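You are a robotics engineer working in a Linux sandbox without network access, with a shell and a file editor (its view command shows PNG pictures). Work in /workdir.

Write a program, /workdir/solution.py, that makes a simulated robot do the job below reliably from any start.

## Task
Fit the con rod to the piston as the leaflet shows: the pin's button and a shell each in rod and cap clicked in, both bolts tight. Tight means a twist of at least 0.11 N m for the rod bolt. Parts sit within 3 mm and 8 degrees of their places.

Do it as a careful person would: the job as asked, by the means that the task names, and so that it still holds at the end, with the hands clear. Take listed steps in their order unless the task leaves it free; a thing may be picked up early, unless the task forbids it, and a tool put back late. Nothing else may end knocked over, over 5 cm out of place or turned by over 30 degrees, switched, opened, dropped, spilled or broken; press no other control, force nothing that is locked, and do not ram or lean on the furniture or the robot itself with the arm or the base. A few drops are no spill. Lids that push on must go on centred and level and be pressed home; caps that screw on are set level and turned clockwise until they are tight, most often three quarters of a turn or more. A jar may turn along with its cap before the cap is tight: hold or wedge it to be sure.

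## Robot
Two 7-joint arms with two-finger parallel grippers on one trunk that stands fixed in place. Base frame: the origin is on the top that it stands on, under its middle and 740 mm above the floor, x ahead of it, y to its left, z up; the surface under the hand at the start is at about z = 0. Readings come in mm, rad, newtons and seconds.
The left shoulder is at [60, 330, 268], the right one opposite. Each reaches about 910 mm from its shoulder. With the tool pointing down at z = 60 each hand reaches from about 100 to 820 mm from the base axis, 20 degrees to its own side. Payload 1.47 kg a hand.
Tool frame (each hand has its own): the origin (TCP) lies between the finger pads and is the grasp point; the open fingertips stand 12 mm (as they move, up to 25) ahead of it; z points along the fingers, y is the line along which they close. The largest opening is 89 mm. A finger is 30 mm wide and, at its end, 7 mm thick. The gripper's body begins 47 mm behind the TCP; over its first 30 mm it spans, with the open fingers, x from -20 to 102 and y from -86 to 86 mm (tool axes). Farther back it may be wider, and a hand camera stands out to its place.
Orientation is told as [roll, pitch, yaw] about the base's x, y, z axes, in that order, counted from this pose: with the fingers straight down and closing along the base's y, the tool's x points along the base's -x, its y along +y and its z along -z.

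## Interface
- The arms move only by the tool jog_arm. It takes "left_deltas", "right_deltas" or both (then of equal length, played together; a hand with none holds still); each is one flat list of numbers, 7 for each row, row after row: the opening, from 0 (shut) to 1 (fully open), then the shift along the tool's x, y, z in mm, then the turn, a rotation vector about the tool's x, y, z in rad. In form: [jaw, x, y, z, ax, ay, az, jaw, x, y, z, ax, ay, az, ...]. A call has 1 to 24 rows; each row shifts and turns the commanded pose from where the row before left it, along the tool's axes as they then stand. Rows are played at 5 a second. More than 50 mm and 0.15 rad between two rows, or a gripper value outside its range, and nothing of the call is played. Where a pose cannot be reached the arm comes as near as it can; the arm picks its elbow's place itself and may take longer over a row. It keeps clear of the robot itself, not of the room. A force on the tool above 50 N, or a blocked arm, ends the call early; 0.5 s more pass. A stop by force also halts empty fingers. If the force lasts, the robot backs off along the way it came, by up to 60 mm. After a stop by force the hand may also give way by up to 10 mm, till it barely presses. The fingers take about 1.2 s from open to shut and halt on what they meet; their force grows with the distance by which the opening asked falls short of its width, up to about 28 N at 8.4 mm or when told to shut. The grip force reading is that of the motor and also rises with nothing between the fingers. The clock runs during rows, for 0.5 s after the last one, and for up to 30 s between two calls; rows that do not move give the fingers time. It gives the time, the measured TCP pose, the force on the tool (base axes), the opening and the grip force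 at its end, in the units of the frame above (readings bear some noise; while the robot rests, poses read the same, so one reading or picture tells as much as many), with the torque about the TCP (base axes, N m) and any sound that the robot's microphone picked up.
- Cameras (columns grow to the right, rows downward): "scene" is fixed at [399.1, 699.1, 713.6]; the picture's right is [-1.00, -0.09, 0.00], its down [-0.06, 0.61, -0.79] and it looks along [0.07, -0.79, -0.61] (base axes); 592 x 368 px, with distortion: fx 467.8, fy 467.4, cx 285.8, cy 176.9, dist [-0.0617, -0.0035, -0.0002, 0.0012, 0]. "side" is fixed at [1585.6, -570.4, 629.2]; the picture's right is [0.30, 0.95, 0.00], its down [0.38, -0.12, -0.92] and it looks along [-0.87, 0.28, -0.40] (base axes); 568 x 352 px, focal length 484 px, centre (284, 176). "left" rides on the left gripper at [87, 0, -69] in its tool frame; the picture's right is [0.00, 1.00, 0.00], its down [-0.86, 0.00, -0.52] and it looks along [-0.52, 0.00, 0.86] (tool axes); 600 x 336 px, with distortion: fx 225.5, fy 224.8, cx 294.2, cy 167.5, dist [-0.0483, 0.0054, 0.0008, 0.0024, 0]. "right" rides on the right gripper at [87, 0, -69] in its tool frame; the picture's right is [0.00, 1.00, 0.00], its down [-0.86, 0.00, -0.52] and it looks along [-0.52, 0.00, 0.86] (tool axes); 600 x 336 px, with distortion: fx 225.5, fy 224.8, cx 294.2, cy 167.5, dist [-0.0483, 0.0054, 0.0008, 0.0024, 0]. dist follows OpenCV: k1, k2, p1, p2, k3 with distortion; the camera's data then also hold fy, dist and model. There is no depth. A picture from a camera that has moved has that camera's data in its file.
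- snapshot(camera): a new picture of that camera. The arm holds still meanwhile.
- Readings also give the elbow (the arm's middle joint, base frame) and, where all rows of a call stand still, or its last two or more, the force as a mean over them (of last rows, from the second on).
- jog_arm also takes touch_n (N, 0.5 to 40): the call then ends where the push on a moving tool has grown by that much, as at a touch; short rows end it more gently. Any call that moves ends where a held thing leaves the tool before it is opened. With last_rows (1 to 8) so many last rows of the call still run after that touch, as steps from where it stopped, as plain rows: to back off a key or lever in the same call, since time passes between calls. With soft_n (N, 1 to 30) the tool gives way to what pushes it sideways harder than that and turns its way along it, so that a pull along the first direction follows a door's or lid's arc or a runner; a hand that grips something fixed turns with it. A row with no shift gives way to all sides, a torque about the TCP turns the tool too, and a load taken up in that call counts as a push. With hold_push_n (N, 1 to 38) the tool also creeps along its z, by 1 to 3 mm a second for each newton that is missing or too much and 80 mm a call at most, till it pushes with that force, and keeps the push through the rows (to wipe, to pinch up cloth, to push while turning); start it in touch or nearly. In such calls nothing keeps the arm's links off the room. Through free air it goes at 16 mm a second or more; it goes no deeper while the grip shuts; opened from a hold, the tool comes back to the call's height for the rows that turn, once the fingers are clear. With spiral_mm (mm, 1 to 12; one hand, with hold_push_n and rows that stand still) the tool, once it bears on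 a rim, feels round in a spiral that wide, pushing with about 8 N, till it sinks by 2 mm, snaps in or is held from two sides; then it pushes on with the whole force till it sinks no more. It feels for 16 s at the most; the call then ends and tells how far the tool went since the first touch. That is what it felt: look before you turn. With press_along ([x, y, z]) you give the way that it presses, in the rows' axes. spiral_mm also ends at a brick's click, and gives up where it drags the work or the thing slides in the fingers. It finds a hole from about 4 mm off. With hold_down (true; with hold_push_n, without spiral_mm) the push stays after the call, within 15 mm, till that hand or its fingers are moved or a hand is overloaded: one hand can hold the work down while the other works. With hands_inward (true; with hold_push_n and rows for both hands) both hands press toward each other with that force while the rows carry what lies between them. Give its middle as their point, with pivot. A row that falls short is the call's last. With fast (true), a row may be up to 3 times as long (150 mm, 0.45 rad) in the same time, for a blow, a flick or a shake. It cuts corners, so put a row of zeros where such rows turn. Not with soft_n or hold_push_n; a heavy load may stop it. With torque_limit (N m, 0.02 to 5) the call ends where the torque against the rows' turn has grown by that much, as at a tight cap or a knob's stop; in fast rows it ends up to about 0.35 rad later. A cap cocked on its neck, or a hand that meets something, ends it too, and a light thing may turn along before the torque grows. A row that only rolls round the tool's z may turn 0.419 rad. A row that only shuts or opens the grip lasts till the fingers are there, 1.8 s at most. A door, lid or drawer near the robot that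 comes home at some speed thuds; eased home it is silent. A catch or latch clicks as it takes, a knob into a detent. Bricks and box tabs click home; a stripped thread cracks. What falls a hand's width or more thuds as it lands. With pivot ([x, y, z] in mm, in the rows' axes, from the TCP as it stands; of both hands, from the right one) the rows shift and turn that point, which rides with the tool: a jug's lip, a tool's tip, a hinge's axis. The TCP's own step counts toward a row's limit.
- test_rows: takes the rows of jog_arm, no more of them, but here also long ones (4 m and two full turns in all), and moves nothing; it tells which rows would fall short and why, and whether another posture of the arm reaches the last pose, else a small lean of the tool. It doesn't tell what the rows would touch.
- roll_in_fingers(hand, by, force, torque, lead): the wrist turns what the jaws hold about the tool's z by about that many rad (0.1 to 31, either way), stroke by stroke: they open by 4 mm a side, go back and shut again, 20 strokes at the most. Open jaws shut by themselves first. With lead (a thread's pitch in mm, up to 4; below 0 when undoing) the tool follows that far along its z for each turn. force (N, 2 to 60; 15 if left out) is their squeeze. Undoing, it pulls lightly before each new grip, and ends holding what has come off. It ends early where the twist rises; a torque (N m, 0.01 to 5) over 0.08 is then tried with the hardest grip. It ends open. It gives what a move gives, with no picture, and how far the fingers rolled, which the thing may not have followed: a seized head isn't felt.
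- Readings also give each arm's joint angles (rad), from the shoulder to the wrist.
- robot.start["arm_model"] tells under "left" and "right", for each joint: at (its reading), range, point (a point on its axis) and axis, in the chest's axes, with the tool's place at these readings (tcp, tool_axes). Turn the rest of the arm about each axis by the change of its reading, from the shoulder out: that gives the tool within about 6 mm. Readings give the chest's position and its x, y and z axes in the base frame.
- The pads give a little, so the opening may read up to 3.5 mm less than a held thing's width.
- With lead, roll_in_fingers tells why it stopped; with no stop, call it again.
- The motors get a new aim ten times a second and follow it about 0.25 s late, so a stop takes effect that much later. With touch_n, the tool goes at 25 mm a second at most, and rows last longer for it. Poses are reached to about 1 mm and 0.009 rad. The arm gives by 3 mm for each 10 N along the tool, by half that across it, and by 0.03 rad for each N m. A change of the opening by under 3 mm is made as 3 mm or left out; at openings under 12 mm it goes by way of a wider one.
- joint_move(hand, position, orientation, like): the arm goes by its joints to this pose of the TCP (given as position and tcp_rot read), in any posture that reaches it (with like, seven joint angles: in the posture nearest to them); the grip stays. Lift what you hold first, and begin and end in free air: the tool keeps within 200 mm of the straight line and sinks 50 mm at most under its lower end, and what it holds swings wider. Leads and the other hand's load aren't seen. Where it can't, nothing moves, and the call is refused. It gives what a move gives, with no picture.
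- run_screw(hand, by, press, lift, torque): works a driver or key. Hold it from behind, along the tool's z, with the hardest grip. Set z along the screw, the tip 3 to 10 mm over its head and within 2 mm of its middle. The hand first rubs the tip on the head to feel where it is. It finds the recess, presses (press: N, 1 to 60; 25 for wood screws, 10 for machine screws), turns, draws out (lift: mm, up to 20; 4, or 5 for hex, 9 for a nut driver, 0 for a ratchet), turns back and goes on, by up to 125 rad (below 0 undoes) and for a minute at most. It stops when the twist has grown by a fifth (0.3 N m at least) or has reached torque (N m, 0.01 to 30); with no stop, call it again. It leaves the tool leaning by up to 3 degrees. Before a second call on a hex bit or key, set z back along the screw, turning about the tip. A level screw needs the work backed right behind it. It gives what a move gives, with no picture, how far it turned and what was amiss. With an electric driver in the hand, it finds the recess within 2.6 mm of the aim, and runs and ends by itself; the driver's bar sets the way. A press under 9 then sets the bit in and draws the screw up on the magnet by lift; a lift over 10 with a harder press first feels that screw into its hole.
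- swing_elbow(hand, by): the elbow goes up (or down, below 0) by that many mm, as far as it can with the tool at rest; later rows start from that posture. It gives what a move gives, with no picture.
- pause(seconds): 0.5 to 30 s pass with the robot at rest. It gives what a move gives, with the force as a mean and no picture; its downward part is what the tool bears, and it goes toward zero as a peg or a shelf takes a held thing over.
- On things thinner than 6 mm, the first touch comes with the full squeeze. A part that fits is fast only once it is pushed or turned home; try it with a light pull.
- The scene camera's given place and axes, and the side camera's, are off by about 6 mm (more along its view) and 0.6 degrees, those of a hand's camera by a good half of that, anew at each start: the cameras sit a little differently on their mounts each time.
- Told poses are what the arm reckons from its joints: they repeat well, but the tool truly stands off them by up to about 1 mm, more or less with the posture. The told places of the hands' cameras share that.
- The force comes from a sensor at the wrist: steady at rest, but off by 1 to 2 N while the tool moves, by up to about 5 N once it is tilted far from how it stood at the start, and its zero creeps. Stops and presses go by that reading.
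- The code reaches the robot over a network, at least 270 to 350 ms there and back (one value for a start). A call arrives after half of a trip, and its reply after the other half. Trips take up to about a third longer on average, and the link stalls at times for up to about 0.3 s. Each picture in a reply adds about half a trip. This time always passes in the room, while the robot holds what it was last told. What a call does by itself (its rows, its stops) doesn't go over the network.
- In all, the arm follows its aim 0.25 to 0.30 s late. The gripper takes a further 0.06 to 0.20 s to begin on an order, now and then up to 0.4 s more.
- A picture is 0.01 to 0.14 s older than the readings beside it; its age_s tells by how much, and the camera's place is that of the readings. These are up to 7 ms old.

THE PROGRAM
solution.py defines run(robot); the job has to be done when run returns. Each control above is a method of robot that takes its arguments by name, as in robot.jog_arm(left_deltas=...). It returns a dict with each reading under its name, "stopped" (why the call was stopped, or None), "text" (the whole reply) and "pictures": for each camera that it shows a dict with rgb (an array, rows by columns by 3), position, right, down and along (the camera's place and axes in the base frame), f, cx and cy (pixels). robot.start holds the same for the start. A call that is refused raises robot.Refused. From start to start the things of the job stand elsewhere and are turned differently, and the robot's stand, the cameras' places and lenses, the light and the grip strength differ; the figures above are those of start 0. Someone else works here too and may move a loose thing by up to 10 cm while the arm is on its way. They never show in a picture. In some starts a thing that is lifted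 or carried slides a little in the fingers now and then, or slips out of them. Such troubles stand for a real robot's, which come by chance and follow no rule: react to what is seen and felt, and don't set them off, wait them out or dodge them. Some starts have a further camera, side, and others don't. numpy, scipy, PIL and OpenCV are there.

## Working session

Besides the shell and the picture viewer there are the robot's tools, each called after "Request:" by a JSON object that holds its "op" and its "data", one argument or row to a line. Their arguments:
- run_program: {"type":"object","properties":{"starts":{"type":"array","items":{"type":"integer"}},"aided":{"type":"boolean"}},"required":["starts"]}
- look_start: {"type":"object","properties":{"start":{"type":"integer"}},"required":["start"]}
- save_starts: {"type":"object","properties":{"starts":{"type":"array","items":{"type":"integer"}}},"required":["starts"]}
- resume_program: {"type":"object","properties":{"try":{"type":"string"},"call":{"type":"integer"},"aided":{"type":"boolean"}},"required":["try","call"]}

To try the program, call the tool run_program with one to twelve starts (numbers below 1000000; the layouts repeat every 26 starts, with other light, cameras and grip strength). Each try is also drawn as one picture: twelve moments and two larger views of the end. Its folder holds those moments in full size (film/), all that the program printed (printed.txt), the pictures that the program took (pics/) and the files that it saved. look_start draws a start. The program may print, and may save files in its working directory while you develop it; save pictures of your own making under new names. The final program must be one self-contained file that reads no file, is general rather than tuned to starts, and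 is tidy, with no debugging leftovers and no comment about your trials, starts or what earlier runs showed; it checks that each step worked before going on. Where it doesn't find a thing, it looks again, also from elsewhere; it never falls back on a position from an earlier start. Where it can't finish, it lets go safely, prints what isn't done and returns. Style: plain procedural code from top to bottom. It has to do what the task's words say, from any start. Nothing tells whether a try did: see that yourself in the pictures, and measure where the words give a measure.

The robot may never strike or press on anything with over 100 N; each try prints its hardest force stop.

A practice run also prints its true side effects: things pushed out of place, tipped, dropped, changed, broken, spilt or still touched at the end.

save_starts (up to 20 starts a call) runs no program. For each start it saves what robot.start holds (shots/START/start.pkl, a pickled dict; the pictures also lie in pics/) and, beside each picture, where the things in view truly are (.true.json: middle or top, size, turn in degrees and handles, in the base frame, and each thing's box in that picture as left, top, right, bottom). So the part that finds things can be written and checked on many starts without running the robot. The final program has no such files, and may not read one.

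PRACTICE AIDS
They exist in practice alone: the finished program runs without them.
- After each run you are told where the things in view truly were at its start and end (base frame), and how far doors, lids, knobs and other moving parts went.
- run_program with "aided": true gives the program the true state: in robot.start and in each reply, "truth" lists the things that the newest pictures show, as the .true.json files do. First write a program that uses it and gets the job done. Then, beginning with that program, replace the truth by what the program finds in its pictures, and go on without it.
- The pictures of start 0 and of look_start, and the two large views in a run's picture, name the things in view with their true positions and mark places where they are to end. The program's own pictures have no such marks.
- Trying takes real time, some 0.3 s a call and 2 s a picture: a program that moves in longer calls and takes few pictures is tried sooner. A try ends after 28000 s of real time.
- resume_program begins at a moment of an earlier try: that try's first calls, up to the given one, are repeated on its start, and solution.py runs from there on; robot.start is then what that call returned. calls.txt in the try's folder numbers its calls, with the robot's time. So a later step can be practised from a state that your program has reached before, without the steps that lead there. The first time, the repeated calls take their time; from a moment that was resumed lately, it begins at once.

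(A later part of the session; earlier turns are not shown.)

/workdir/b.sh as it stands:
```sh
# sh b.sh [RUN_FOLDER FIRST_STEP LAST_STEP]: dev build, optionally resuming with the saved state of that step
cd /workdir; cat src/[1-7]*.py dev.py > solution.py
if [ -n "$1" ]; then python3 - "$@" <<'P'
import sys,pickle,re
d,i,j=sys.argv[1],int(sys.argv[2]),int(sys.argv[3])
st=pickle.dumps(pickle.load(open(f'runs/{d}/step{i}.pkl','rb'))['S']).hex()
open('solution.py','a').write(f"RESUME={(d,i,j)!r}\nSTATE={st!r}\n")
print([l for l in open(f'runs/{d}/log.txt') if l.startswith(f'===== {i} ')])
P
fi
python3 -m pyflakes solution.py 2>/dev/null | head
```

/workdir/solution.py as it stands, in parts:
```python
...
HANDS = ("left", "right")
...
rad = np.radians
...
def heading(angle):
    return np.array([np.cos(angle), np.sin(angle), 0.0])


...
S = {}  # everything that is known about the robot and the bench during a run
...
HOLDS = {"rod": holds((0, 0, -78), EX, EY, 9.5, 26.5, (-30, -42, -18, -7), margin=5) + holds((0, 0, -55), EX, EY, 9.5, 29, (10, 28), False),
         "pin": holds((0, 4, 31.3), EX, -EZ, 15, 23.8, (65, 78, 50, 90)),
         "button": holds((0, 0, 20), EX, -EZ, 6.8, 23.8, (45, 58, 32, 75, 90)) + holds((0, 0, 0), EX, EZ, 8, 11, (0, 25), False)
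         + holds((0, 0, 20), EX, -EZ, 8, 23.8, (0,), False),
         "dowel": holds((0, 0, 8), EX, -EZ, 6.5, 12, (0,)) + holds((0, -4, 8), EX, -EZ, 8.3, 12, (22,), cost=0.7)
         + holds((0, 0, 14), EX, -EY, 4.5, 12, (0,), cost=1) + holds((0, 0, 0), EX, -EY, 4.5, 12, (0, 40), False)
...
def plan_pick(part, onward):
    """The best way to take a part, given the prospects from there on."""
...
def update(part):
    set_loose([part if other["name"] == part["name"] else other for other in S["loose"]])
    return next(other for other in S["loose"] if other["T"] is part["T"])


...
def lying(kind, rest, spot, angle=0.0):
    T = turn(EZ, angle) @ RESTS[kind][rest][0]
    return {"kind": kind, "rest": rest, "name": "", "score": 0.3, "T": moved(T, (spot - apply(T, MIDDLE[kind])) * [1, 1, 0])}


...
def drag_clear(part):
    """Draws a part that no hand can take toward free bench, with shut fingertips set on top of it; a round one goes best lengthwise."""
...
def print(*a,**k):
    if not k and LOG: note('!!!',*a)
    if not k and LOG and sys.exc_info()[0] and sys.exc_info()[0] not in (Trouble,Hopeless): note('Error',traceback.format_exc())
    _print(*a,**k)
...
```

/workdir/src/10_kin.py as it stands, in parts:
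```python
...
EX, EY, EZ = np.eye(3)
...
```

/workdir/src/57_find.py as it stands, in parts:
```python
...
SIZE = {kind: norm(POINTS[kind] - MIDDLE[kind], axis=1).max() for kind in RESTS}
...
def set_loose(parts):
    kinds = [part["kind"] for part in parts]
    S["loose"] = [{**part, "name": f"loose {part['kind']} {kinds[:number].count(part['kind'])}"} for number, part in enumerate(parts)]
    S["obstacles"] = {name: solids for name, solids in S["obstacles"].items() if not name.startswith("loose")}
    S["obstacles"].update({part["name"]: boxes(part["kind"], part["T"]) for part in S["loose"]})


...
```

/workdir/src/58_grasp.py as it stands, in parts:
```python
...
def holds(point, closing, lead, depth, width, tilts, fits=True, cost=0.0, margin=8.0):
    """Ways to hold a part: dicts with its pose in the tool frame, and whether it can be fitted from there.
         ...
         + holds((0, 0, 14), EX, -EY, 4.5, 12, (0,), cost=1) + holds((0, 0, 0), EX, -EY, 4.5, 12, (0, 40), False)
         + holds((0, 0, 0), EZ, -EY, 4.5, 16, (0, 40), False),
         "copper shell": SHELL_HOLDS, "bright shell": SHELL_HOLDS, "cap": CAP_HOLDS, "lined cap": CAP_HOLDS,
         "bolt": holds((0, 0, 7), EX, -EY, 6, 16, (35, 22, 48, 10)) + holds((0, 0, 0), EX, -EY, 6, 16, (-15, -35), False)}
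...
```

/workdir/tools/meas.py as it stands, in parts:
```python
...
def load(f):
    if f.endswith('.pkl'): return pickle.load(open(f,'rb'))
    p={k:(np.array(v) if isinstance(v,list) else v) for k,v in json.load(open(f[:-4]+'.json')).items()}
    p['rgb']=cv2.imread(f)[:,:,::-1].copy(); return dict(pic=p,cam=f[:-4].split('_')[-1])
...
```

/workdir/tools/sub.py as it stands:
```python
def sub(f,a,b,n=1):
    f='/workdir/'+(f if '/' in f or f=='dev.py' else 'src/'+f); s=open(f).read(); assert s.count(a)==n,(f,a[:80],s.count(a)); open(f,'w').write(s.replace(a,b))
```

```bash
cd /workdir && cat src/70_job.py && cat dev.py
```

```text
# ----------------------------------------------------------------------------------------------
# The job
# ----------------------------------------------------------------------------------------------
PIN_SEAT = shift(z=BORE_HEIGHT) @ ALONG_Y


def begin(robot):
    """Takes in the start, sets each hand's camera right on its own fingers, and gives the views so far."""
    S.update({"robot": robot, "reply": robot.start, "obstacles": dict(ROBOT), "unknown height": 270.0, "fitted": {},
              "loose": [], "dropped": set(), "places": {}, "misses": [], "held": {}, "heard": [], "failures": 0, "reaches": 0, "bumps": 0,
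              "jaw": {hand: 1.0 for hand in HANDS},
              "to fit": ["rod", "pin", "button", "dowel", "dowel", "copper shell", "bright shell", "cap", "bolt", "bolt"]})
    pictures = robot.start["pictures"]
    S["aim"] = {hand: pose(hand) for hand in HANDS}
    S["told mount"] = {hand: inv(pose(hand)) @ told_camera(pictures[hand]) for hand in HANDS}
    S["mount"] = dict(S["told mount"])
    views = [hand_view(name, picture) if name in HANDS else read_picture(picture, told_camera(picture)) for name, picture in pictures.items()]
    for hand in HANDS:
        own = [view for view in views if view.get("hand") == hand]
        glide(hand, moved(pose(hand), max(345 - pose(hand)[2, 3], 0) * EZ), step=40)
        for gap in (45, 14):
            set_gap(hand, gap)
            own.append(look(hand))
        calibrate_on_fingers(own)
        views += own[1:]
    return views


def survey(views):
    """Finds the fixture, the piston, the leaflet and the loose parts."""
    F = rough_fixture(views)[0]
    for height in (430, 480, 530):
        set_fixture(F)
        choose_parking()
        views = views + tour([apply(F, (u, v, 0)) for u in (-330, 0, 330) for v in (-100, 200)], height)
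        hand_views = [view for view in views if "hand" in view]
        seen, quality = calibrate_on_fixture(hand_views, rough_fixture(views)[0])
        agrees, F = gap_between(seen, F)[0] < 60 and quality > 0.3, seen
        if agrees:
            break
    else:
        raise Trouble("the fixture was not found")
    set_fixture(F)
    piston = fit(hand_views, SHAPES["piston"], F, freedoms(F[:3, 3], np.eye(3), (0.5, 0.5, 0), (0, 0, 2)), placed(F, PRISMS["fixture"]))[0]
    S["fitted"] = {"fixture": ("fixture", F), "piston": ("piston", piston)}
    hand_views = [view for view in hand_views if not 30 < view["gap"] < 60]
    leaflet, score = find_leaflet(hand_views)
    if score > 1:
        S["fitted"]["leaflet"] = "leaflet", leaflet
    avoid_leaflet()
    S["unknown height"] = 0.0
    review(hand_views)
    return views


def fit_rod():
    push_home("rod", "rod", in_fixture("fixture", shift(z=SPLIT_HEIGHT)), fingertips((0, 0, -20.2), closing=EY), (4, 10))


def face_bore():
    """Turns the piston round if its open side is hard to get at and the other side is not.

    If neither is free, the hands may come closer to the leaflet while they work at the bore."""
    for margin in (4, -4, -10):
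        avoid_leaflet(margin)
        here, there = (free_way("pin", fitted("piston") @ G @ PIN_SEAT)["cost"] for G in (np.eye(4), HALF_TURN))
        if min(here, there) < np.inf:
            break
    if there + 2.5 < here:
        turn_round()


def face_back():
    avoid_leaflet()
    if turned_round():
        turn_round()


def fit_pin():
    push_home("pin", "pin", in_fixture("piston", PIN_SEAT), fingertips((0, 7.5, 31.3), (45, 60, 32, 75, 88)), (8, 12, 16))


def fit_button():
    seat = in_fixture("piston", shift(0, -21.3, BORE_HEIGHT) @ ALONG_Y)
    click_home("button", seat, [(fingertips((0, 0, 20), (45, 60, 32, 75, 88)), push) for push in (9, 12, 15)])


def fit_dowel(side):
    push_home(f"dowel {side}", "dowel", in_fixture("rod", shift(side * BOLT_SPAN, 0, 2)), fingertips((0, 0, 8)), (4, 10))


def fit_shell(kind, seat):
    """Presses a shell in its middle. One that lies askew does not snap in; a press on each of its ends sets it level."""
    middle = rolled(fingertips((0, 0, -16.6), closing=EY), (0, 12, -12))
    ends = [(fingertips((side * 12.5, 0, 0), closing=EY), 30) for side in SIDES]
    click_home(kind, seat, [(middle, 30), *ends, (middle, 33), (middle, 36)])


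def fit_copper_shell():
    fit_shell("copper shell", in_fixture("rod", np.eye(4)))


def fit_bright_shell():
    if "bright shell" not in S["fitted"] and (find("cap")["rest"] or free_way("bright shell", in_cap())["cost"] > 4):
        lay_aside(find("cap"))
    fit_shell("bright shell", in_cap)
    del S["fitted"]["bright shell"]
    S["to fit"][S["to fit"].index("cap")] = "lined cap"
    set_loose([{**part, "kind": "lined cap"} if part["kind"] == "cap" else part for part in S["loose"]])


def fit_cap():
    push_home("lined cap", "lined cap", in_fixture("rod", np.eye(4)), fingertips((0, 0, 32.5)), (8, 16))


def bolt_seat(side):
    return in_fixture("lined cap", shift(side * BOLT_SPAN, 0, CAP_HEIGHT))


def set_bolt(side):
    """Puts a bolt into its hole if it is not there, and feels how far it stands out."""
    return press(f"bolt {side}", "bolt", bolt_seat(side), fingertips((0, 0, 13.8)), 4)


def tighten_bolt(side):
    if f"bolt {side}" not in S["fitted"]:
        set_bolt(side)
    tight = tighten(f"bolt {side}", bolt_seat(side))
    if set_bolt(side) > 2 or not tight:
        raise Trouble("the bolt is not tight yet")


STEPS = [("the rod in the piston", fit_rod), ("getting at the piston's bore", face_bore), ("the pin", fit_pin),
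         ("the pin's button", fit_button), ("setting the piston as it stood", face_back),
         ("the first dowel", fit_dowel, -1), ("the second dowel", fit_dowel, 1), ("the shell in the rod", fit_copper_shell),
         ("the shell in the cap", fit_bright_shell), ("the cap on the rod", fit_cap), ("the first bolt", set_bolt, -1),
         ("the second bolt", set_bolt, 1), ("tightening the first bolt", tighten_bolt, -1), ("tightening the second bolt", tighten_bolt, 1)]


def do_step(name, step, *given):
    for failures in range(20):
        S["failures"] = failures
        try:
            return step(*given)
        except Hopeless:
            raise
        except Exception as trouble:
            print(f"{name}: {trouble}; trying again")
    raise Hopeless("it failed too often")


def set_down_here(hand):
    """Lowers what a hand holds until it bears on something, and lets go."""
    line(hand, moved(pose(hand), -pose(hand)[2, 3] * EZ), step=5, touch_n=5)
    let_go(hand, S["held"][hand]["open"])
    line(hand, moved(pose(hand), 60 * EZ), touch_n=8)


def clear_hands():
    """Puts down what is still held and takes the hands away from the work."""
    for hand in sorted(HANDS, key=lambda hand: hand not in S["held"]):
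        for attempt in range(4):
            try:
                if hand in S["held"]:
                    put_down(hand) if attempt < 2 and S["bumps"] < 3 else set_down_here(hand)
                elif attempt:
                    line(hand, pose(hand) @ shift(z=-40), touch_n=8)
                park(hand)
                break
            except Exception as trouble:
                print(f"clearing the {hand} hand: {trouble}")


def run(robot):
    done = 0
    try:
        survey(begin(robot))
        for step in STEPS:
            do_step(*step)
            done += 1
        print("The rod is fitted to the piston.")
    except Exception as trouble:
        print(f"Stopped: {trouble}. Not done:", ", ".join(step[0] for step in STEPS[done:]))
    if "parking" in S:
        clear_hands()

# ---------------- development helpers (not part of the final program)
import time,pickle,os,traceback,sys
np.set_printoptions(precision=2,suppress=True,linewidth=170)
def slim(v): return {**{k:x for k,x in v.items() if k not in ('light','slants','rgb','free','green','shade','foreign')},'rgb':v['rgb'].astype(np.uint8)}
def dump(tag,views=()):
    pickle.dump(dict(views=[slim(v) for v in views],S={k:x for k,x in S.items() if k not in ('robot','reply')},reply={k:x for k,x in S['reply'].items() if k!='pictures'}),open(tag+'.pkl','wb'))
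def T2vec(T): return np.r_[T[:3,3],np.degrees(rotvec(T[:3,:3]))]
class Logged:
    def __init__(s,robot): s.r=robot; s.start=robot.start; s.Refused=robot.Refused; s.f=open('log.txt','w'); s.n=0; s.t=time.time()
    def __getattr__(s,name):
        def f(**k):
            short={a[:(1 if 'deltas' in a else 4)]:(len(b)//7 if 'deltas' in a else np.round(b,2).tolist() if isinstance(b,list) else b) for a,b in k.items() if a not in('position','orientation','like','hand')}
            h=k.get('hand') or k.get('camera') or ('left' if 'left_deltas' in k else 'right'); s.n+=1
            due=LAST.get('left')==1 and LAST.get('drop') and h in S.get('held',{}) and len(S['held'])==1 and S['held'][h]['kind'] in KINDS and S['jaw'][h]==0
            if due and name=='jog_arm' and k.get('touch_n',8)==8 and len(k[h+'_deltas'])>28: k[h+'_deltas']=k[h+'_deltas'][:7*np.random.randint(2,len(k[h+'_deltas'])//7+1)]
            try: r=getattr(s.r,name)(**k)
            except s.Refused as e: s.n-=1; note('  ',name,short,'REFUSED',str(e)[:40],joints(h),np.array(k.get('like',0))*MIRROR[h],np.array(k.get('position',0)).round()); raise
            if not S.get('held'): LAST['left']=np.random.randint(1,SPAN) if np.random.uniform()<STRESS else 999
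            elif name in('joint_move','jog_arm') and h in S['held']: LAST['left']=LAST.get('left',999)-1
            if LAST.get('left')==0 and name in('joint_move','jog_arm') and h in S.get('held',{}) and len(S['held'])==1 and LAST.get('drop') and not r['stopped'] and due and (name=='joint_move' or k.get('touch_n',8)==8):
                LAST['drop']-=1; s.r.jog_arm(**{h+'_deltas':[min(1,(S['held'][h]['width']+25)/89),0,0,0,0,0,0]*2}); r=s.r.jog_arm(**{h+'_deltas':[0.]*14}); s.n+=2; r['stopped']='TEST DROP'
            if name=='snapshot': note(s.n,name,h); LAST['truth']=r.get('truth'); return r
            if 'like' in k: open('jm.txt','a').write(' '.join(map(str,[s.n,h,*np.round(k['like'],3),*r[h+'_joint angles'],*(arm_room(h,np.array([k['like'],r[h+'_joint angles']])*MIRROR[h]).round() if 'F' in S else (0,0))]))+'\n')
            extra=[l for l in r['text'].split('\n') if not l.startswith(('clock','left_','right_','chest','left joints','right joints','stopped','hardest press','stops so far'))]
            note(s.n,name[:5],h[0],short or '',r[h+'_position'],'f',r[h+'_contact_force'],'g',r[h+'_finger_gap'],(r['stopped'] or '').replace('the force on the tool changed by as much as was asked; the commanded pose now lies on the row','touch|').split('|')[0][:150],extra or '',('dq %.2f'%np.abs(np.array(r[h+'_joint angles'])-k['like']).max() if 'like' in k else ''))
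            return r
        return f
import re
def note(*a): print(re.sub(r'np.float64|array|[\'(){},]','',' '.join(map(str,a))).replace('  ',' '),file=LOG[0].f,flush=True)
LOG=[]; LAST={}
def logged(robot): LOG.append(Logged(robot)); return LOG[0]
_align=align
def align(sights,search):
    amount,q=_align(sights,search); LAST['all']=LAST.get('all',[])+[([(v,m,displaced(T,amount@w),c) for v,m,T,w,c in sights],q)]; return amount,q
def overlay(tag,sights):
    v=sights[-1][0]; px=[seen_edges(v,m,T,c)[1] for w,m,T,c in sights if w is v]
    a=np.concatenate(px) if len(sights)==1 or tag!='refresh' else px[-1]
    if not len(a): a=np.array([[200,100],[400,300]])
    lo,hi=np.maximum(a.min(0)-25,0).astype(int),(a.max(0)+25).astype(int); k=min(4,420/(hi-lo).max())
    im=cv2.resize((255*(v['rgb'][lo[1]:hi[1],lo[0]:hi[0],::-1]/255.)**.65).astype(np.uint8),None,fx=k,fy=k,interpolation=cv2.INTER_CUBIC)
    for i,p in enumerate(px):
        for x,y in (p-lo+.5)*k: cv2.circle(im,(int(x),int(y)),0,[(0,0,255),(0,255,255),(255,0,255),(255,255,0)][i%4],-1)
    os.makedirs('dbg',exist_ok=True); cv2.imwrite('dbg/%03d_%s.png'%(LOG[0].n,tag),im)
def watch(name,show):
    f=globals()[name]
    def g(*a,**k):
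        LAST['all']=[]; t=time.time(); before=dict(S.get('held',{})); r=f(*a,**k); qs=LAST['all']
        txt=show(r,before,*a)
        if txt is not None:
            note('   #',name,txt,np.array([q for _,q in qs[-4:]]) if name in DRAW else '','%.0fs'%(time.time()-t) if time.time()-t>3 else '')
            if name in DRAW and qs: overlay(name,max(qs[-4:] if name=='refresh' else qs[-1:],key=lambda e:e[1])[0] if name not in('examine','identify') else [(a[0][-1],SHAPES[r['kind']],r['T'],a[0][-1]['gripper'])] if name=='identify' else [(r,SHAPES[S['held'][a[0]]['kind']],r['tool']@S['held'][a[0]]['part'],gripper_prisms(a[0]))])
        return r
    globals()[name]=g
DRAW=('examine','refresh','insert_and_look','identify')
def _n(o): return o and (o['hand'],[i for k in HOLDS for i,h in enumerate(HOLDS[k]) if h is o['hold']][:1],round(o['cost'],1))
NAMES={'rod':'con rod','pin':'gudgeon pin','button':'pin button','dowel':'ring dowel','copper shell':'copper bearing shell','bright shell':'bright bearing shell','cap':'rod cap','lined cap':'rod cap','bolt':'rod bolt'}
def versus(kind,T,R):
    ts=[t for t in (LAST.get('truth') or []) if t['name']==NAMES[kind]]
    if not ts: return 'TRUE?'
    c=apply(T,MIDDLE[kind]); t=min(ts,key=lambda t:norm(t['centre']-c)); tilt=np.degrees(np.arccos(min(abs(T[2,2]),1)))
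    return 'TRUE',((t['centre']-c)@R).round(1),'tilt %d/%.0f'%(t['tilt'],tilt)
watch('examine',lambda r,b,h:(S['held'][h]['kind'],(T2vec(S['held'][h]['part']@inv(b[h]['part'])@frame(b[h]['pad']))-np.r_[b[h]['pad'],0,0,0]).round(1),versus(S['held'][h]['kind'],LAST['tool']@S['held'][h]['part'],pose(h)[:3,:3])))
watch('refresh',lambda r,b,v:(apply(r,v['tool'][:3,3])-v['tool'][:3,3],{n[:3]:T2vec(inv(S['F'])@fitted(n)).round(1).tolist() for n in ('piston','rod','lined cap') if n in S['fitted']},[(t['yaw'],t['centre'][2]) for t in LAST.get('truth') or [] if t['name']=='slipper piston']))
watch('identify',lambda r,b,vs,p:r and (r['kind'],r['rest'],round(r['score'],2),centre(r).round(),(centre(r)-centre(p)).round(1),versus(r['kind'],r['T'],np.eye(3))))
watch('review',lambda r,b,*a:[(p['kind'][:3]+str(p['rest']),int(100*p['score'])) for p in S['loose']])
watch('fetch',lambda r,b,*a:(r['hand'],round(r['cost'],1),r['poses'][1][:3,2]))
watch('take',lambda r,b,p,o:(p['kind'],_n(o)))
watch('press',lambda r,b,k,*a:(k,round(r,1)))
watch('insert',lambda r,b,n,k,s:(k,(inv(s())@fitted(n))[:3,3].round(1)))
watch('drag_clear',lambda r,b,p:(p['kind'],centre(p).round()));watch('turn_round',lambda r,b:'');watch('lay_aside',lambda r,b,p:p['kind']);watch('put_down',lambda r,b,*a:'');watch('hand_over',lambda r,b,*a:'')
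VIEWS=[]
_look=look
def look(hand):
    v=_look(hand); LAST['tool']=v['tool']; LAST['tools']=LAST.get('tools',[])[-3:]+[v['tool']]; m=slim(v); m['rgb']=cv2.imencode('.png',m['rgb'])[1]
    os.makedirs('views',exist_ok=True); pickle.dump(dict(view=m,truth=LAST.get('truth'),S={k:x for k,x in S.items() if k not in ('robot','reply')},reply={k:x for k,x in S['reply'].items() if k!='pictures'}),open('views/%03d.pkl'%LOG[0].n,'wb')); return v
_do_step=do_step
def do_step(name,*a):
    i=[s[0] for s in STEPS].index(name); LAST['drop']=DROPS; dump('step%d'%i)
    if i>=STOP: raise Hopeless('test ends')
    note('=====',i,name,'call',LOG[0].n,'%.0fs'%(time.time()-LOG[0].t)); _do_step(name,*a)
_print=print
def print(*a,**k):
    if not k and LOG: note('!!!',*a)
    if not k and LOG and sys.exc_info()[0] and sys.exc_info()[0] not in (Trouble,Hopeless): note('Error',traceback.format_exc())
    _print(*a,**k)
_run=run
def run(robot):
    robot=logged(robot)
    try: (resume(robot) if RESUME else _run(robot))
    except Hopeless as e: print('HOPELESS',e)
    except Exception: note(traceback.format_exc()); raise
    finally: note('===== end %.0fs'%(time.time()-LOG[0].t)); dump('end')
RESUME=None; STRESS=0; DROPS=1; STOP=99; SPAN=6; KINDS=list(HOLDS)
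def resume(robot):
    d,i,j=RESUME; S.update(pickle.loads(bytes.fromhex(STATE))); S.update(robot=robot,reply=robot.start); S.setdefault("reaches",0)
    for step in STEPS[i:j]: do_step(*step)
```

```bash
cd /workdir && cp -r src src_bak_055 && cat > t90.py <<'E'
import pickle,sys,time
exec(open('solution.py').read().split('# ---------------- development')[0])
np.set_printoptions(precision=1,suppress=True,linewidth=170)
d=pickle.load(open('runs/055_start307/step6.pkl','rb')); S.update(d['S']); S['reply']=d['reply']; S['failures']=0
class Stop(Exception): pass
def set_gap(h,g): raise Stop()
_ch=cheapest; LASTO=[]
def cheapest(*a,**k):
    r=_ch(*a,**k); LASTO.append(r); return r
def lose(*a): pass
kinds=sys.argv[1].split(',')
for kind in kinds:
  kind,rest=kind.split(':'); rest=int(rest)
  onward={(h,n):(hold['cost'],None) for h in HANDS for n,hold in enumerate(HOLDS[kind])}
  rad0=SIZE[kind] if kind not in('dowel','bolt') else 6
  for c,r0,angs in (((0,0),57,(-100,-90,-75,-60,-20,0,80)),((60,-330),72,(0,45,90))):
    out=[]
    for a in angs:
      for dr in (0,6,14):
        p=lying(kind,rest,np.r_[c,0]+(r0+rad0+dr)*heading(rad(a)),rad(a)); p['name']='x'
        set_loose([p]); p=S['loose'][0]
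        o=plan_pick(p,onward)
        if o: res='P%d'%[i for i,h in enumerate(HOLDS[kind]) if h is o['hold']][0]
        else:
            try: drag_clear(p); res='--'
            except Stop: res='D'
        out.append((str(a)+':' if not dr else '')+res)
    print(kind,rest,c,' '.join(out),flush=True)
E
time python3 t90.py dowel:0,dowel:1,bolt:0,button:0; grep -n "RESTS" src/45_shapes.py src/57_find.py | head -4
```

```text
dowel 0 (0, 0) -100:-- -- D -90:-- -- D -75:-- -- D -60:-- -- -- -20:-- -- -- 0:-- -- -- 80:-- -- D
dowel 0 (60, -330) 0:-- -- D 45:-- -- D 90:-- -- D
dowel 1 (0, 0) -100:-- -- D -90:-- -- D -75:-- -- D -60:-- -- -- -20:-- -- -- 0:-- -- -- 80:-- -- D
dowel 1 (60, -330) 0:-- -- -- 45:-- -- -- 90:-- -- --
bolt 0 (0, 0) -100:-- -- -- -90:-- -- D -75:-- -- D -60:-- -- D -20:-- -- -- 0:-- -- -- 80:-- -- --
bolt 0 (60, -330) 0:-- -- -- 45:-- -- -- 90:-- -- --
button 0 (0, 0) -100:-- P3 P3 -90:-- D P3 -75:-- D P3 -60:-- -- D -20:-- -- P3 0:P3 P3 P3 80:-- D P3
button 0 (60, -330) 0:-- -- P3 45:-- -- P0 90:-- -- P0
src/45_shapes.py:75:SHELL_RESTS = [(shift(z=25.1), 180, 0), (shift(z=11) @ ON_SIDE, 360, 1), (UPSIDE_DOWN, 180, 1)]
src/45_shapes.py:76:CAP_RESTS = [(shift(z=CAP_HEIGHT) @ UPSIDE_DOWN, 180, 0), (shift(z=12) @ ON_SIDE, 360, 1), (np.eye(4), 180, 1)]
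src/45_shapes.py:77:RESTS = {"rod": [(shift(z=12) @ ON_SIDE @ shift(z=79), 360, 0)],
src/45_shapes.py:83:         "copper shell": SHELL_RESTS, "bright shell": SHELL_RESTS, "cap": CAP_RESTS, "lined cap": CAP_RESTS,
real	1m58.645s
user	1m58.650s
sys	0m0.060s
```

```bash
cd /workdir && cat > /tmp/e.py <<'E'
exec(open('tools/sub.py').read())
sub('58_grasp.py','''         + holds((0, 0, 0), EZ, -EY, 4.5, 16, (0, 40), False),
''','''         + holds((0, 0, 0), EZ, -EY, 4.5, 16, (0, 40), False) + holds((0, -22, 8), EX, -EZ, 14.3, 12, (20, 14), False, 2)
         + holds((0, 0, 20), EX, -EY, 4.5, 12, (12,), False, 2),
''')
E
python3 /tmp/e.py && sh b.sh && sed -i 's/for dr in (0,6,14)/for dr in (0,3,6,14)/' t90.py && time python3 t90.py dowel:0,dowel:1
```

```text
dowel 0 (0, 0) -100:P16 P16 P16 P16 -90:P16 P16 P16 P16 -75:P16 P16 P16 P16 -60:-- -- P16 P14 -20:-- -- P16 P14 0:P14 P14 P14 P14 80:P16 P16 P16 P16
dowel 0 (60, -330) 0:-- -- P14 P14 45:-- -- P14 P14 90:-- -- P14 P14
dowel 1 (0, 0) -100:-- -- -- D -90:-- -- -- D -75:-- -- -- D -60:-- -- -- -- -20:-- -- -- -- 0:-- -- -- -- 80:-- -- -- D
dowel 1 (60, -330) 0:-- -- -- -- 45:-- -- -- -- 90:-- -- -- --
real	1m22.091s
user	1m21.926s
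sys	0m0.077s
```

```bash
cd /workdir && cat > /tmp/e.py <<'E'
exec(open('tools/sub.py').read())
sub('58_grasp.py','''         + holds((0, 0, 20), EX, -EY, 4.5, 12, (12,), False, 2),
''','''         + holds((0, 0, 20), EX, -EY, 4.5, 12, (12,), False, 2) + holds((-20, 0, 0), EZ, -EY, 4.5, 16, (12,), False, 2),
''')
E
python3 /tmp/e.py && sh b.sh && time python3 t90.py dowel:1; sh b.sh 055_start307 6 8
```

```text
dowel 1 (0, 0) -100:-- -- P20 P20 -90:-- P20 P20 P20 -75:-- P20 P20 P20 -60:-- -- -- P20 -20:-- -- P20 P20 0:-- P20 P20 P20 80:P20 P20 P20 P20
dowel 1 (60, -330) 0:-- -- -- -- 45:-- -- -- -- 90:-- -- -- --
['===== 6 the second dowel call 236 455s\n']
real	0m35.351s
user	0m35.364s
sys	0m0.080s
```

Request:
{"op": "resume_program", "data": {
  "try": "055_start307",
  "call": 236,
  "aided": true
}}

```text
start 307: the program ran to its end; ended at 819 s after 174 calls; force stops 0; side effects: none; picture: runs/056_start307/film.png
truly, at the start (base frame, mm): con rod middle [40.0, 494.0, 12.0], turned -157.0 degrees; gudgeon pin middle [130.0, 71.0, 26.0], turned -90.0 degrees; rod cap middle [324.0, 370.0, 17.0], turned 56.0 degrees; ring dowel middle [75.0, -47.0, 8.0], turned -147.0 degrees; ring dowel middle [342.0, 216.0, 8.0], turned 91.0 degrees; pin button middle [468.0, 114.0, 10.0], turned 16.0 degrees; copper bearing shell middle [242.0, 458.0, 13.0], turned 12.0 degrees; bright bearing shell middle [115.0, 764.0, 13.0], turned -116.0 degrees; rod bolt middle [16.0, 234.0, 6.0], turned -160.0 degrees; rod bolt middle [267.0, 122.0, 6.0], turned 131.0 degrees; slipper piston middle [210.0, 250.0, 45.0], turned -90.0 degrees
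truly, at the end (base frame, mm): con rod middle [210.0, 250.0, 115.0], turned -90.0 degrees; rod cap middle [324.0, 370.0, 17.0], turned 56.0 degrees; ring dowel middle [210.0, 216.0, 196.0], turned 29.0 degrees; ring dowel middle [210.0, 284.0, 196.0], turned 121.0 degrees; pin button middle [178.0, 250.0, 54.0], turned 90.0 degrees; copper bearing shell middle [210.0, 250.0, 181.0], turned -90.0 degrees; bright bearing shell middle [115.0, 764.0, 13.0], turned -116.0 degrees; rod bolt middle [16.0, 234.0, 6.0], turned -160.0 degrees; rod bolt middle [267.0, 122.0, 6.0], turned 131.0 degrees; slipper piston middle [210.0, 250.0, 45.0], turned -90.0 degrees
the second dowel: the dowel is not where it was; trying again
the second dowel: the dowel is out of this posture's reach; trying again
the second dowel: the dowel has left the fingers; trying again
```

```bash
cd /workdir && cut -c1-200 runs/056_start307/log.txt | grep -v "snapshot" | awk '/===== 7/{exit} {print}' | grep -E "#|!!!|=====|held|STOP|force" | head -50
```

```text
===== 6 the second dowel call 0 0s
  # review [cap0 25 bol0 25 bol0 25 dow0 37 bri0 25 cop0 25] 
  # identify dowel 0 0.38 [ 75. -47.  8.] [ 0.  0. -0.1] TRUE [-0.3 -0.4 0.2] tilt 0/0 [0.44 0.44 0.34 0.35] 
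  # review [cap0 25 bol0 25 bol0 25 bri0 25 cop0 25] 
!!! the second dowel: the dowel is not where it was; trying again
  # review [bol0 38 cap0 25 bol0 25 bri0 25 cop0 25 dow0 30] 
  # review [cap0 25 bol0 25 bol0 25 bri0 25 cop0 25 dow0 29] 
  # identify dowel 0 0.3 [ 19. -61.  8.] [-0. -0. 0.] TRUE [0.2 0.2 0.3] tilt 0/3 [0.24 0.24 0.34 0.34] 
!!! the second dowel: the dowel is out of this postures reach; trying again
  # review [cap0 25 bol0 25 bol0 25 bri0 25 cop0 25 dow0 25] 
  # identify dowel 0 0.25 [ 19. -62.  8.] [ 0. 0. -0.] TRUE [-0.3 0.5 0.3] tilt 0/3 [0.25 0.23 0.27 0.27] 
  # identify dowel 0 0.18 [ 18. -61.  8.] [-0.8 0.2 0.5] TRUE [ 0.6 0.3 -0.1] tilt 0/3 [0.15 0.17 0.21 0.23] 
  # examine dowel [ 0.1 -0.2 0.1 0.1 0.3 0.2] TRUE [0.1 0.7 0.4] tilt 0/3 [0.52 0.52 0.52 0.52] 
  # take dowel right [16] 5.5 20s
67 joint r [497.3 -189.0 140.2] f [1.2 -1.3 -0.9] g 0.0 stopped right hand: the held thing left the tool; the commanded pose is now the measured one dq 0.29
!!! the second dowel: the dowel has left the fingers; trying again
  # review [cap0 25 bol0 25 bol0 25 bri0 25 cop0 25 dow1 25] 
  # review [cap0 25 bol0 25 bol0 25 bri0 25 cop0 25 dow1 22] 
  # identify dowel 1 0.23 [ 534. -257.  6.] [ 0. -0. -0.] TRUE [ 0.4 -0.3 0.1] tilt 90/90 [0.4 0.41 0.47 0.51] 
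  # identify dowel 1 0.2 [ 534. -257.  6.] [-0.1 -0.2 -0. ] TRUE [ 0.4 -0.1 0.1] tilt 90/90 [0.33 0.34 0.43 0.48] 
  # examine dowel [ 0.2 0.  0.2 0. -0. -0. ] TRUE [0.4 0. 0.1] tilt 91/90 [0.82] 
  # take dowel right [13] 0.7 9s
  # examine dowel [ 0. -0. 0. -0. -0. 0.] TRUE [-1.3 0.1 0. ] tilt 90/90 [0.8] 
  # put_down  15s
  # review [cap0 25 bol0 25 bol0 25 bri0 25 cop0 25 dow1 19] 
  # identify dowel 1 0.2 [355.  5.  6.] [ 0. -0. -0.] TRUE [-0.6 0.2 0.1] tilt 90/90 [0.32 0.32 0.28 0.33] 
  # identify dowel 1 0.18 [355.  5.  6.] [ 0.2 -0.3 -0.2] TRUE [-0.8 0.5 0.3] tilt 90/90 [0.27 0.27 0.23 0.25] 
  # examine dowel [-0.3 -0.1 -0.3 0.  0.3 -0.1] TRUE [-0.3 0.5 0.8] tilt 90/90 [0.56] 
  # take dowel left [5] 2.6 11s
  # fetch left 1.1 [-0.51 0.86 0.01] 41s
  # examine dowel [ 0. -0.2 0.  0. -0. -0.1] TRUE [0.1 0.1 0.6] tilt 180/0 [0.24 0.22 0.21 0.21] 
  # refresh [0.64 0.1 0.2 ] pis: [-0.3 0.4 0.0 0.0 0.0 0.1] rod: [0.0 -0.3 193.8 -0.0 -0.0 0.8] [-90.0 45.0] [0.5 0.5] 
  # insert dowel [0. 0. 0.2] 50s
  # refresh [ 0.5  0.06 -0.01] pis: [-0.3 0.4 0.0 0.0 0.0 0.5] rod: [0.1 -0.3 193.8 0.0 -0.0 0.3] [-90.0 45.0] [0.6 0.6] 
  # press dowel 1 0.5 57s
```

```bash
cd /workdir && sh b.sh 055_start299 6 7
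```

```text
['===== 6 the second dowel call 385 676s\n']
```

Request:
{"op": "resume_program", "data": {
  "try": "055_start299",
  "call": 385,
  "aided": true
}}

```text
start 299: the program ran to its end; ended at 2833 s after 978 calls; force stops 0; side effects: none; picture: runs/057_start299/film.png
truly, at the start (base frame, mm): con rod middle [666.0, -241.0, 12.0], turned 31.0 degrees; gudgeon pin middle [312.0, 0.0, 26.0], turned 135.0 degrees; rod cap middle [377.0, -348.0, 17.0], turned -173.0 degrees; ring dowel middle [234.0, -258.0, 8.0], turned 28.0 degrees; ring dowel middle [100.0, -96.0, 8.0], turned -169.0 degrees; pin button middle [312.0, -99.0, 9.0], turned -96.0 degrees; copper bearing shell middle [784.0, -334.0, 13.0], turned -167.0 degrees; bright bearing shell middle [452.0, -84.0, 13.0], turned -42.0 degrees; rod bolt middle [157.0, -139.0, 6.0], turned 91.0 degrees; rod bolt middle [279.0, 174.0, 6.0], turned 159.0 degrees; leaflet middle [323.0, -609.0, 133.0], turned 114.0 degrees; slipper piston middle [382.0, -184.0, 45.0], turned 135.0 degrees
truly, at the end (base frame, mm): con rod middle [381.0, -184.0, 115.0], turned -45.0 degrees; gudgeon pin middle [381.0, -184.0, 53.0], turned 135.0 degrees; rod cap middle [377.0, -348.0, 17.0], turned -173.0 degrees; ring dowel middle [405.0, -207.0, 196.0], turned 153.0 degrees; ring dowel middle [7.0, -63.0, 8.0], turned -162.0 degrees; pin button middle [404.0, -161.0, 54.0], turned -45.0 degrees; copper bearing shell middle [784.0, -334.0, 13.0], turned -167.0 degrees; bright bearing shell middle [452.0, -84.0, 13.0], turned -42.0 degrees; rod bolt middle [157.0, -139.0, 6.0], turned 91.0 degrees; rod bolt middle [247.0, 125.0, 6.0], turned 160.0 degrees; parts carton middle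 [-226.0, -170.0, 35.0], turned 132.0 degrees; slipper piston middle [381.0, -184.0, 45.0], turned 135.0 degrees; parts carton middle [-375.0, -7.0, 35.0], turned 140.0 degrees
the second dowel: the dowel is out of this posture's reach; trying again
the second dowel: the dowel is not where it was; trying again
the second dowel: the dowel is out of this posture's reach; trying again
the second dowel: the right arm found no way; trying again
the second dowel: the dowel lay where no hand could take it; trying again
the second dowel: the dowel is out of this posture's reach; trying again
the second dowel: the dowel is not where it was; trying again
the second dowel: the dowel is not where it was; trying again
the second dowel: the dowel is not where it was; trying again
the second dowel: the dowel lay where no hand could take it; trying again
the second dowel: the right arm found no way; trying again
the second dowel: the dowel is not where it was; trying again
the second dowel: the dowel is not where it was; trying again
the second dowel: the dowel is out of this posture's reach; trying again
the second dowel: the dowel lay where no hand could take it; trying again
the second dowel: the dowel is out of this posture's reach; trying again
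the second dowel: the dowel is out of this posture's reach; trying again
the second dowel: the dowel is not where it was; trying again
the second dowel: the dowel is out of this posture's reach; trying again
the second dowel: the dowel lay where no hand could take it; trying again
HOPELESS it failed too often
```

```bash
cd /workdir && cut -c1-210 runs/057_start299/log.txt | grep -E "#|!!!|=====|held|STOP|force|dq [1-9]|dq 0.[3-9]" | grep -v "review" | head -60
```

```text
===== 6 the second dowel call 0 0s
  # identify dowel 0 0.2 [ 7. -62.  8.] [ 0. 0. -0.] TRUE [ 0.4 -1.1 0.2] tilt 0/4 [0.24 0.27 0.31 0.32] 
!!! the second dowel: the dowel is out of this postures reach; trying again
  # identify dowel 0 0.19 [ 7. -61.  8.] [ 0.  0.1 -0. ] TRUE [-0.3 -2.3 0.1] tilt 0/4 [0.19 0.24 0.3 0.32] 
!!! the second dowel: the dowel is not where it was; trying again
  # identify dowel 0 0.28 [ 7. -62.  8.] [-0. -0. 0.] TRUE [ 0.5 -1.1 0. ] tilt 0/2 [0.23 0.24 0.32 0.33] 
!!! the second dowel: the dowel is out of this postures reach; trying again
67 joint r [99.3 -284.6 776.1] f [0.5 -0.6 -0.6] g 27.7  dq 3.59
!!! the second dowel: the right arm found no way; trying again
  # drag_clear dowel [ 7. -62.  8.] 
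!!! the second dowel: the dowel lay where no hand could take it; trying again
  # identify dowel 0 0.25 [ 7. -62.  8.] [-0. 0. -0.] TRUE [ 0.3 -1.3 0.1] tilt 0/0 [0.23 0.24 0.3 0.3 ] 
  # identify dowel 0 0.2 [ 7. -61.  7.] [ 0.1 0.7 -0.8] TRUE [ 0.3 -2.  0.9] tilt 0/3 [0.22 0.27 0.27 0.29] 
!!! the second dowel: the dowel is out of this postures reach; trying again
  # identify dowel 0 0.23 [ 7. -62.  8.] [ 0. -0. -0.] TRUE [ 0.3 -1.1 0.2] tilt 0/0 [0.22 0.22 0.26 0.27] 
!!! the second dowel: the dowel is not where it was; trying again
!!! the second dowel: the dowel is not where it was; trying again
  # identify dowel 0 0.27 [ 7. -62.  8.] [-0.1 0. -0. ] TRUE [-0.4 -0.7 0.2] tilt 0/0 [0.23 0.25 0.27 0.28] 
!!! the second dowel: the dowel is not where it was; trying again
  # drag_clear dowel [263. 158.  7.] 11s
!!! the second dowel: the dowel lay where no hand could take it; trying again
409 joint l [-253.4 262.4 617.9] f [3.3 0.2 1.8] g 88.4  dq 0.44
416 joint l [-617.8 465.6 833.5] f [6.1 -3.2 3.9] g 88.4  dq 0.45
!!! the second dowel: the right arm found no way; trying again
!!! the second dowel: the dowel is not where it was; trying again
524 joint r [39.4 -146.2 255.2] f [0.7 0.2 -0.6] g 27.7  dq 0.32
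  # identify dowel 0 0.21 [ 7. -62.  8.] [-0. -0.1 -0.1] TRUE [ 0. -0.7 0.1] tilt 0/0 [0.25 0.24 0.29 0.32] 
!!! the second dowel: the dowel is not where it was; trying again
  # identify dowel 0 0.25 [ 7. -62.  8.] [-0. 0. -0.] TRUE [ 0.3 -1.3 -0.3] tilt 0/3 [0.28 0.28 0.34 0.34] 
!!! the second dowel: the dowel is out of this postures reach; trying again
  # drag_clear dowel [ 7. -62.  8.] 
!!! the second dowel: the dowel lay where no hand could take it; trying again
699 joint l [71.3 226.5 742.1] f [4.6 -2.4 3.6] g 88.8  dq 4.21
  # identify dowel 0 0.23 [ 7. -62.  8.] [-0.  0. -0.1] TRUE [-0.1 -1.3 0.2] tilt 0/0 [0.17 0.19 0.24 0.24] 
!!! the second dowel: the dowel is out of this postures reach; trying again
  # identify dowel 0 0.27 [ 7. -62.  8.] [0. 0. 0.] TRUE [ 0.5 -1.2 -0.1] tilt 0/3 [0.25 0.27 0.32 0.32] 
!!! the second dowel: the dowel is out of this postures reach; trying again
  # identify dowel 0 0.25 [ 7. -63.  8.] [ 0.  0. -0.1] TRUE [-0.2 -0.4 0. ] tilt 0/3 [0.24 0.24 0.29 0.31] 
!!! the second dowel: the dowel is not where it was; trying again
  # identify dowel 0 0.28 [ 7. -63.  9.] [ 0. 0. -0.] TRUE [ 0.2 -0.4 -1. ] tilt 0/3 [0.25 0.27 0.3 0.29] 
!!! the second dowel: the dowel is out of this postures reach; trying again
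  # drag_clear dowel [ 7. -63.  9.] 
!!! the second dowel: the dowel lay where no hand could take it; trying again
!!! HOPELESS it failed too often
===== end 979s
```

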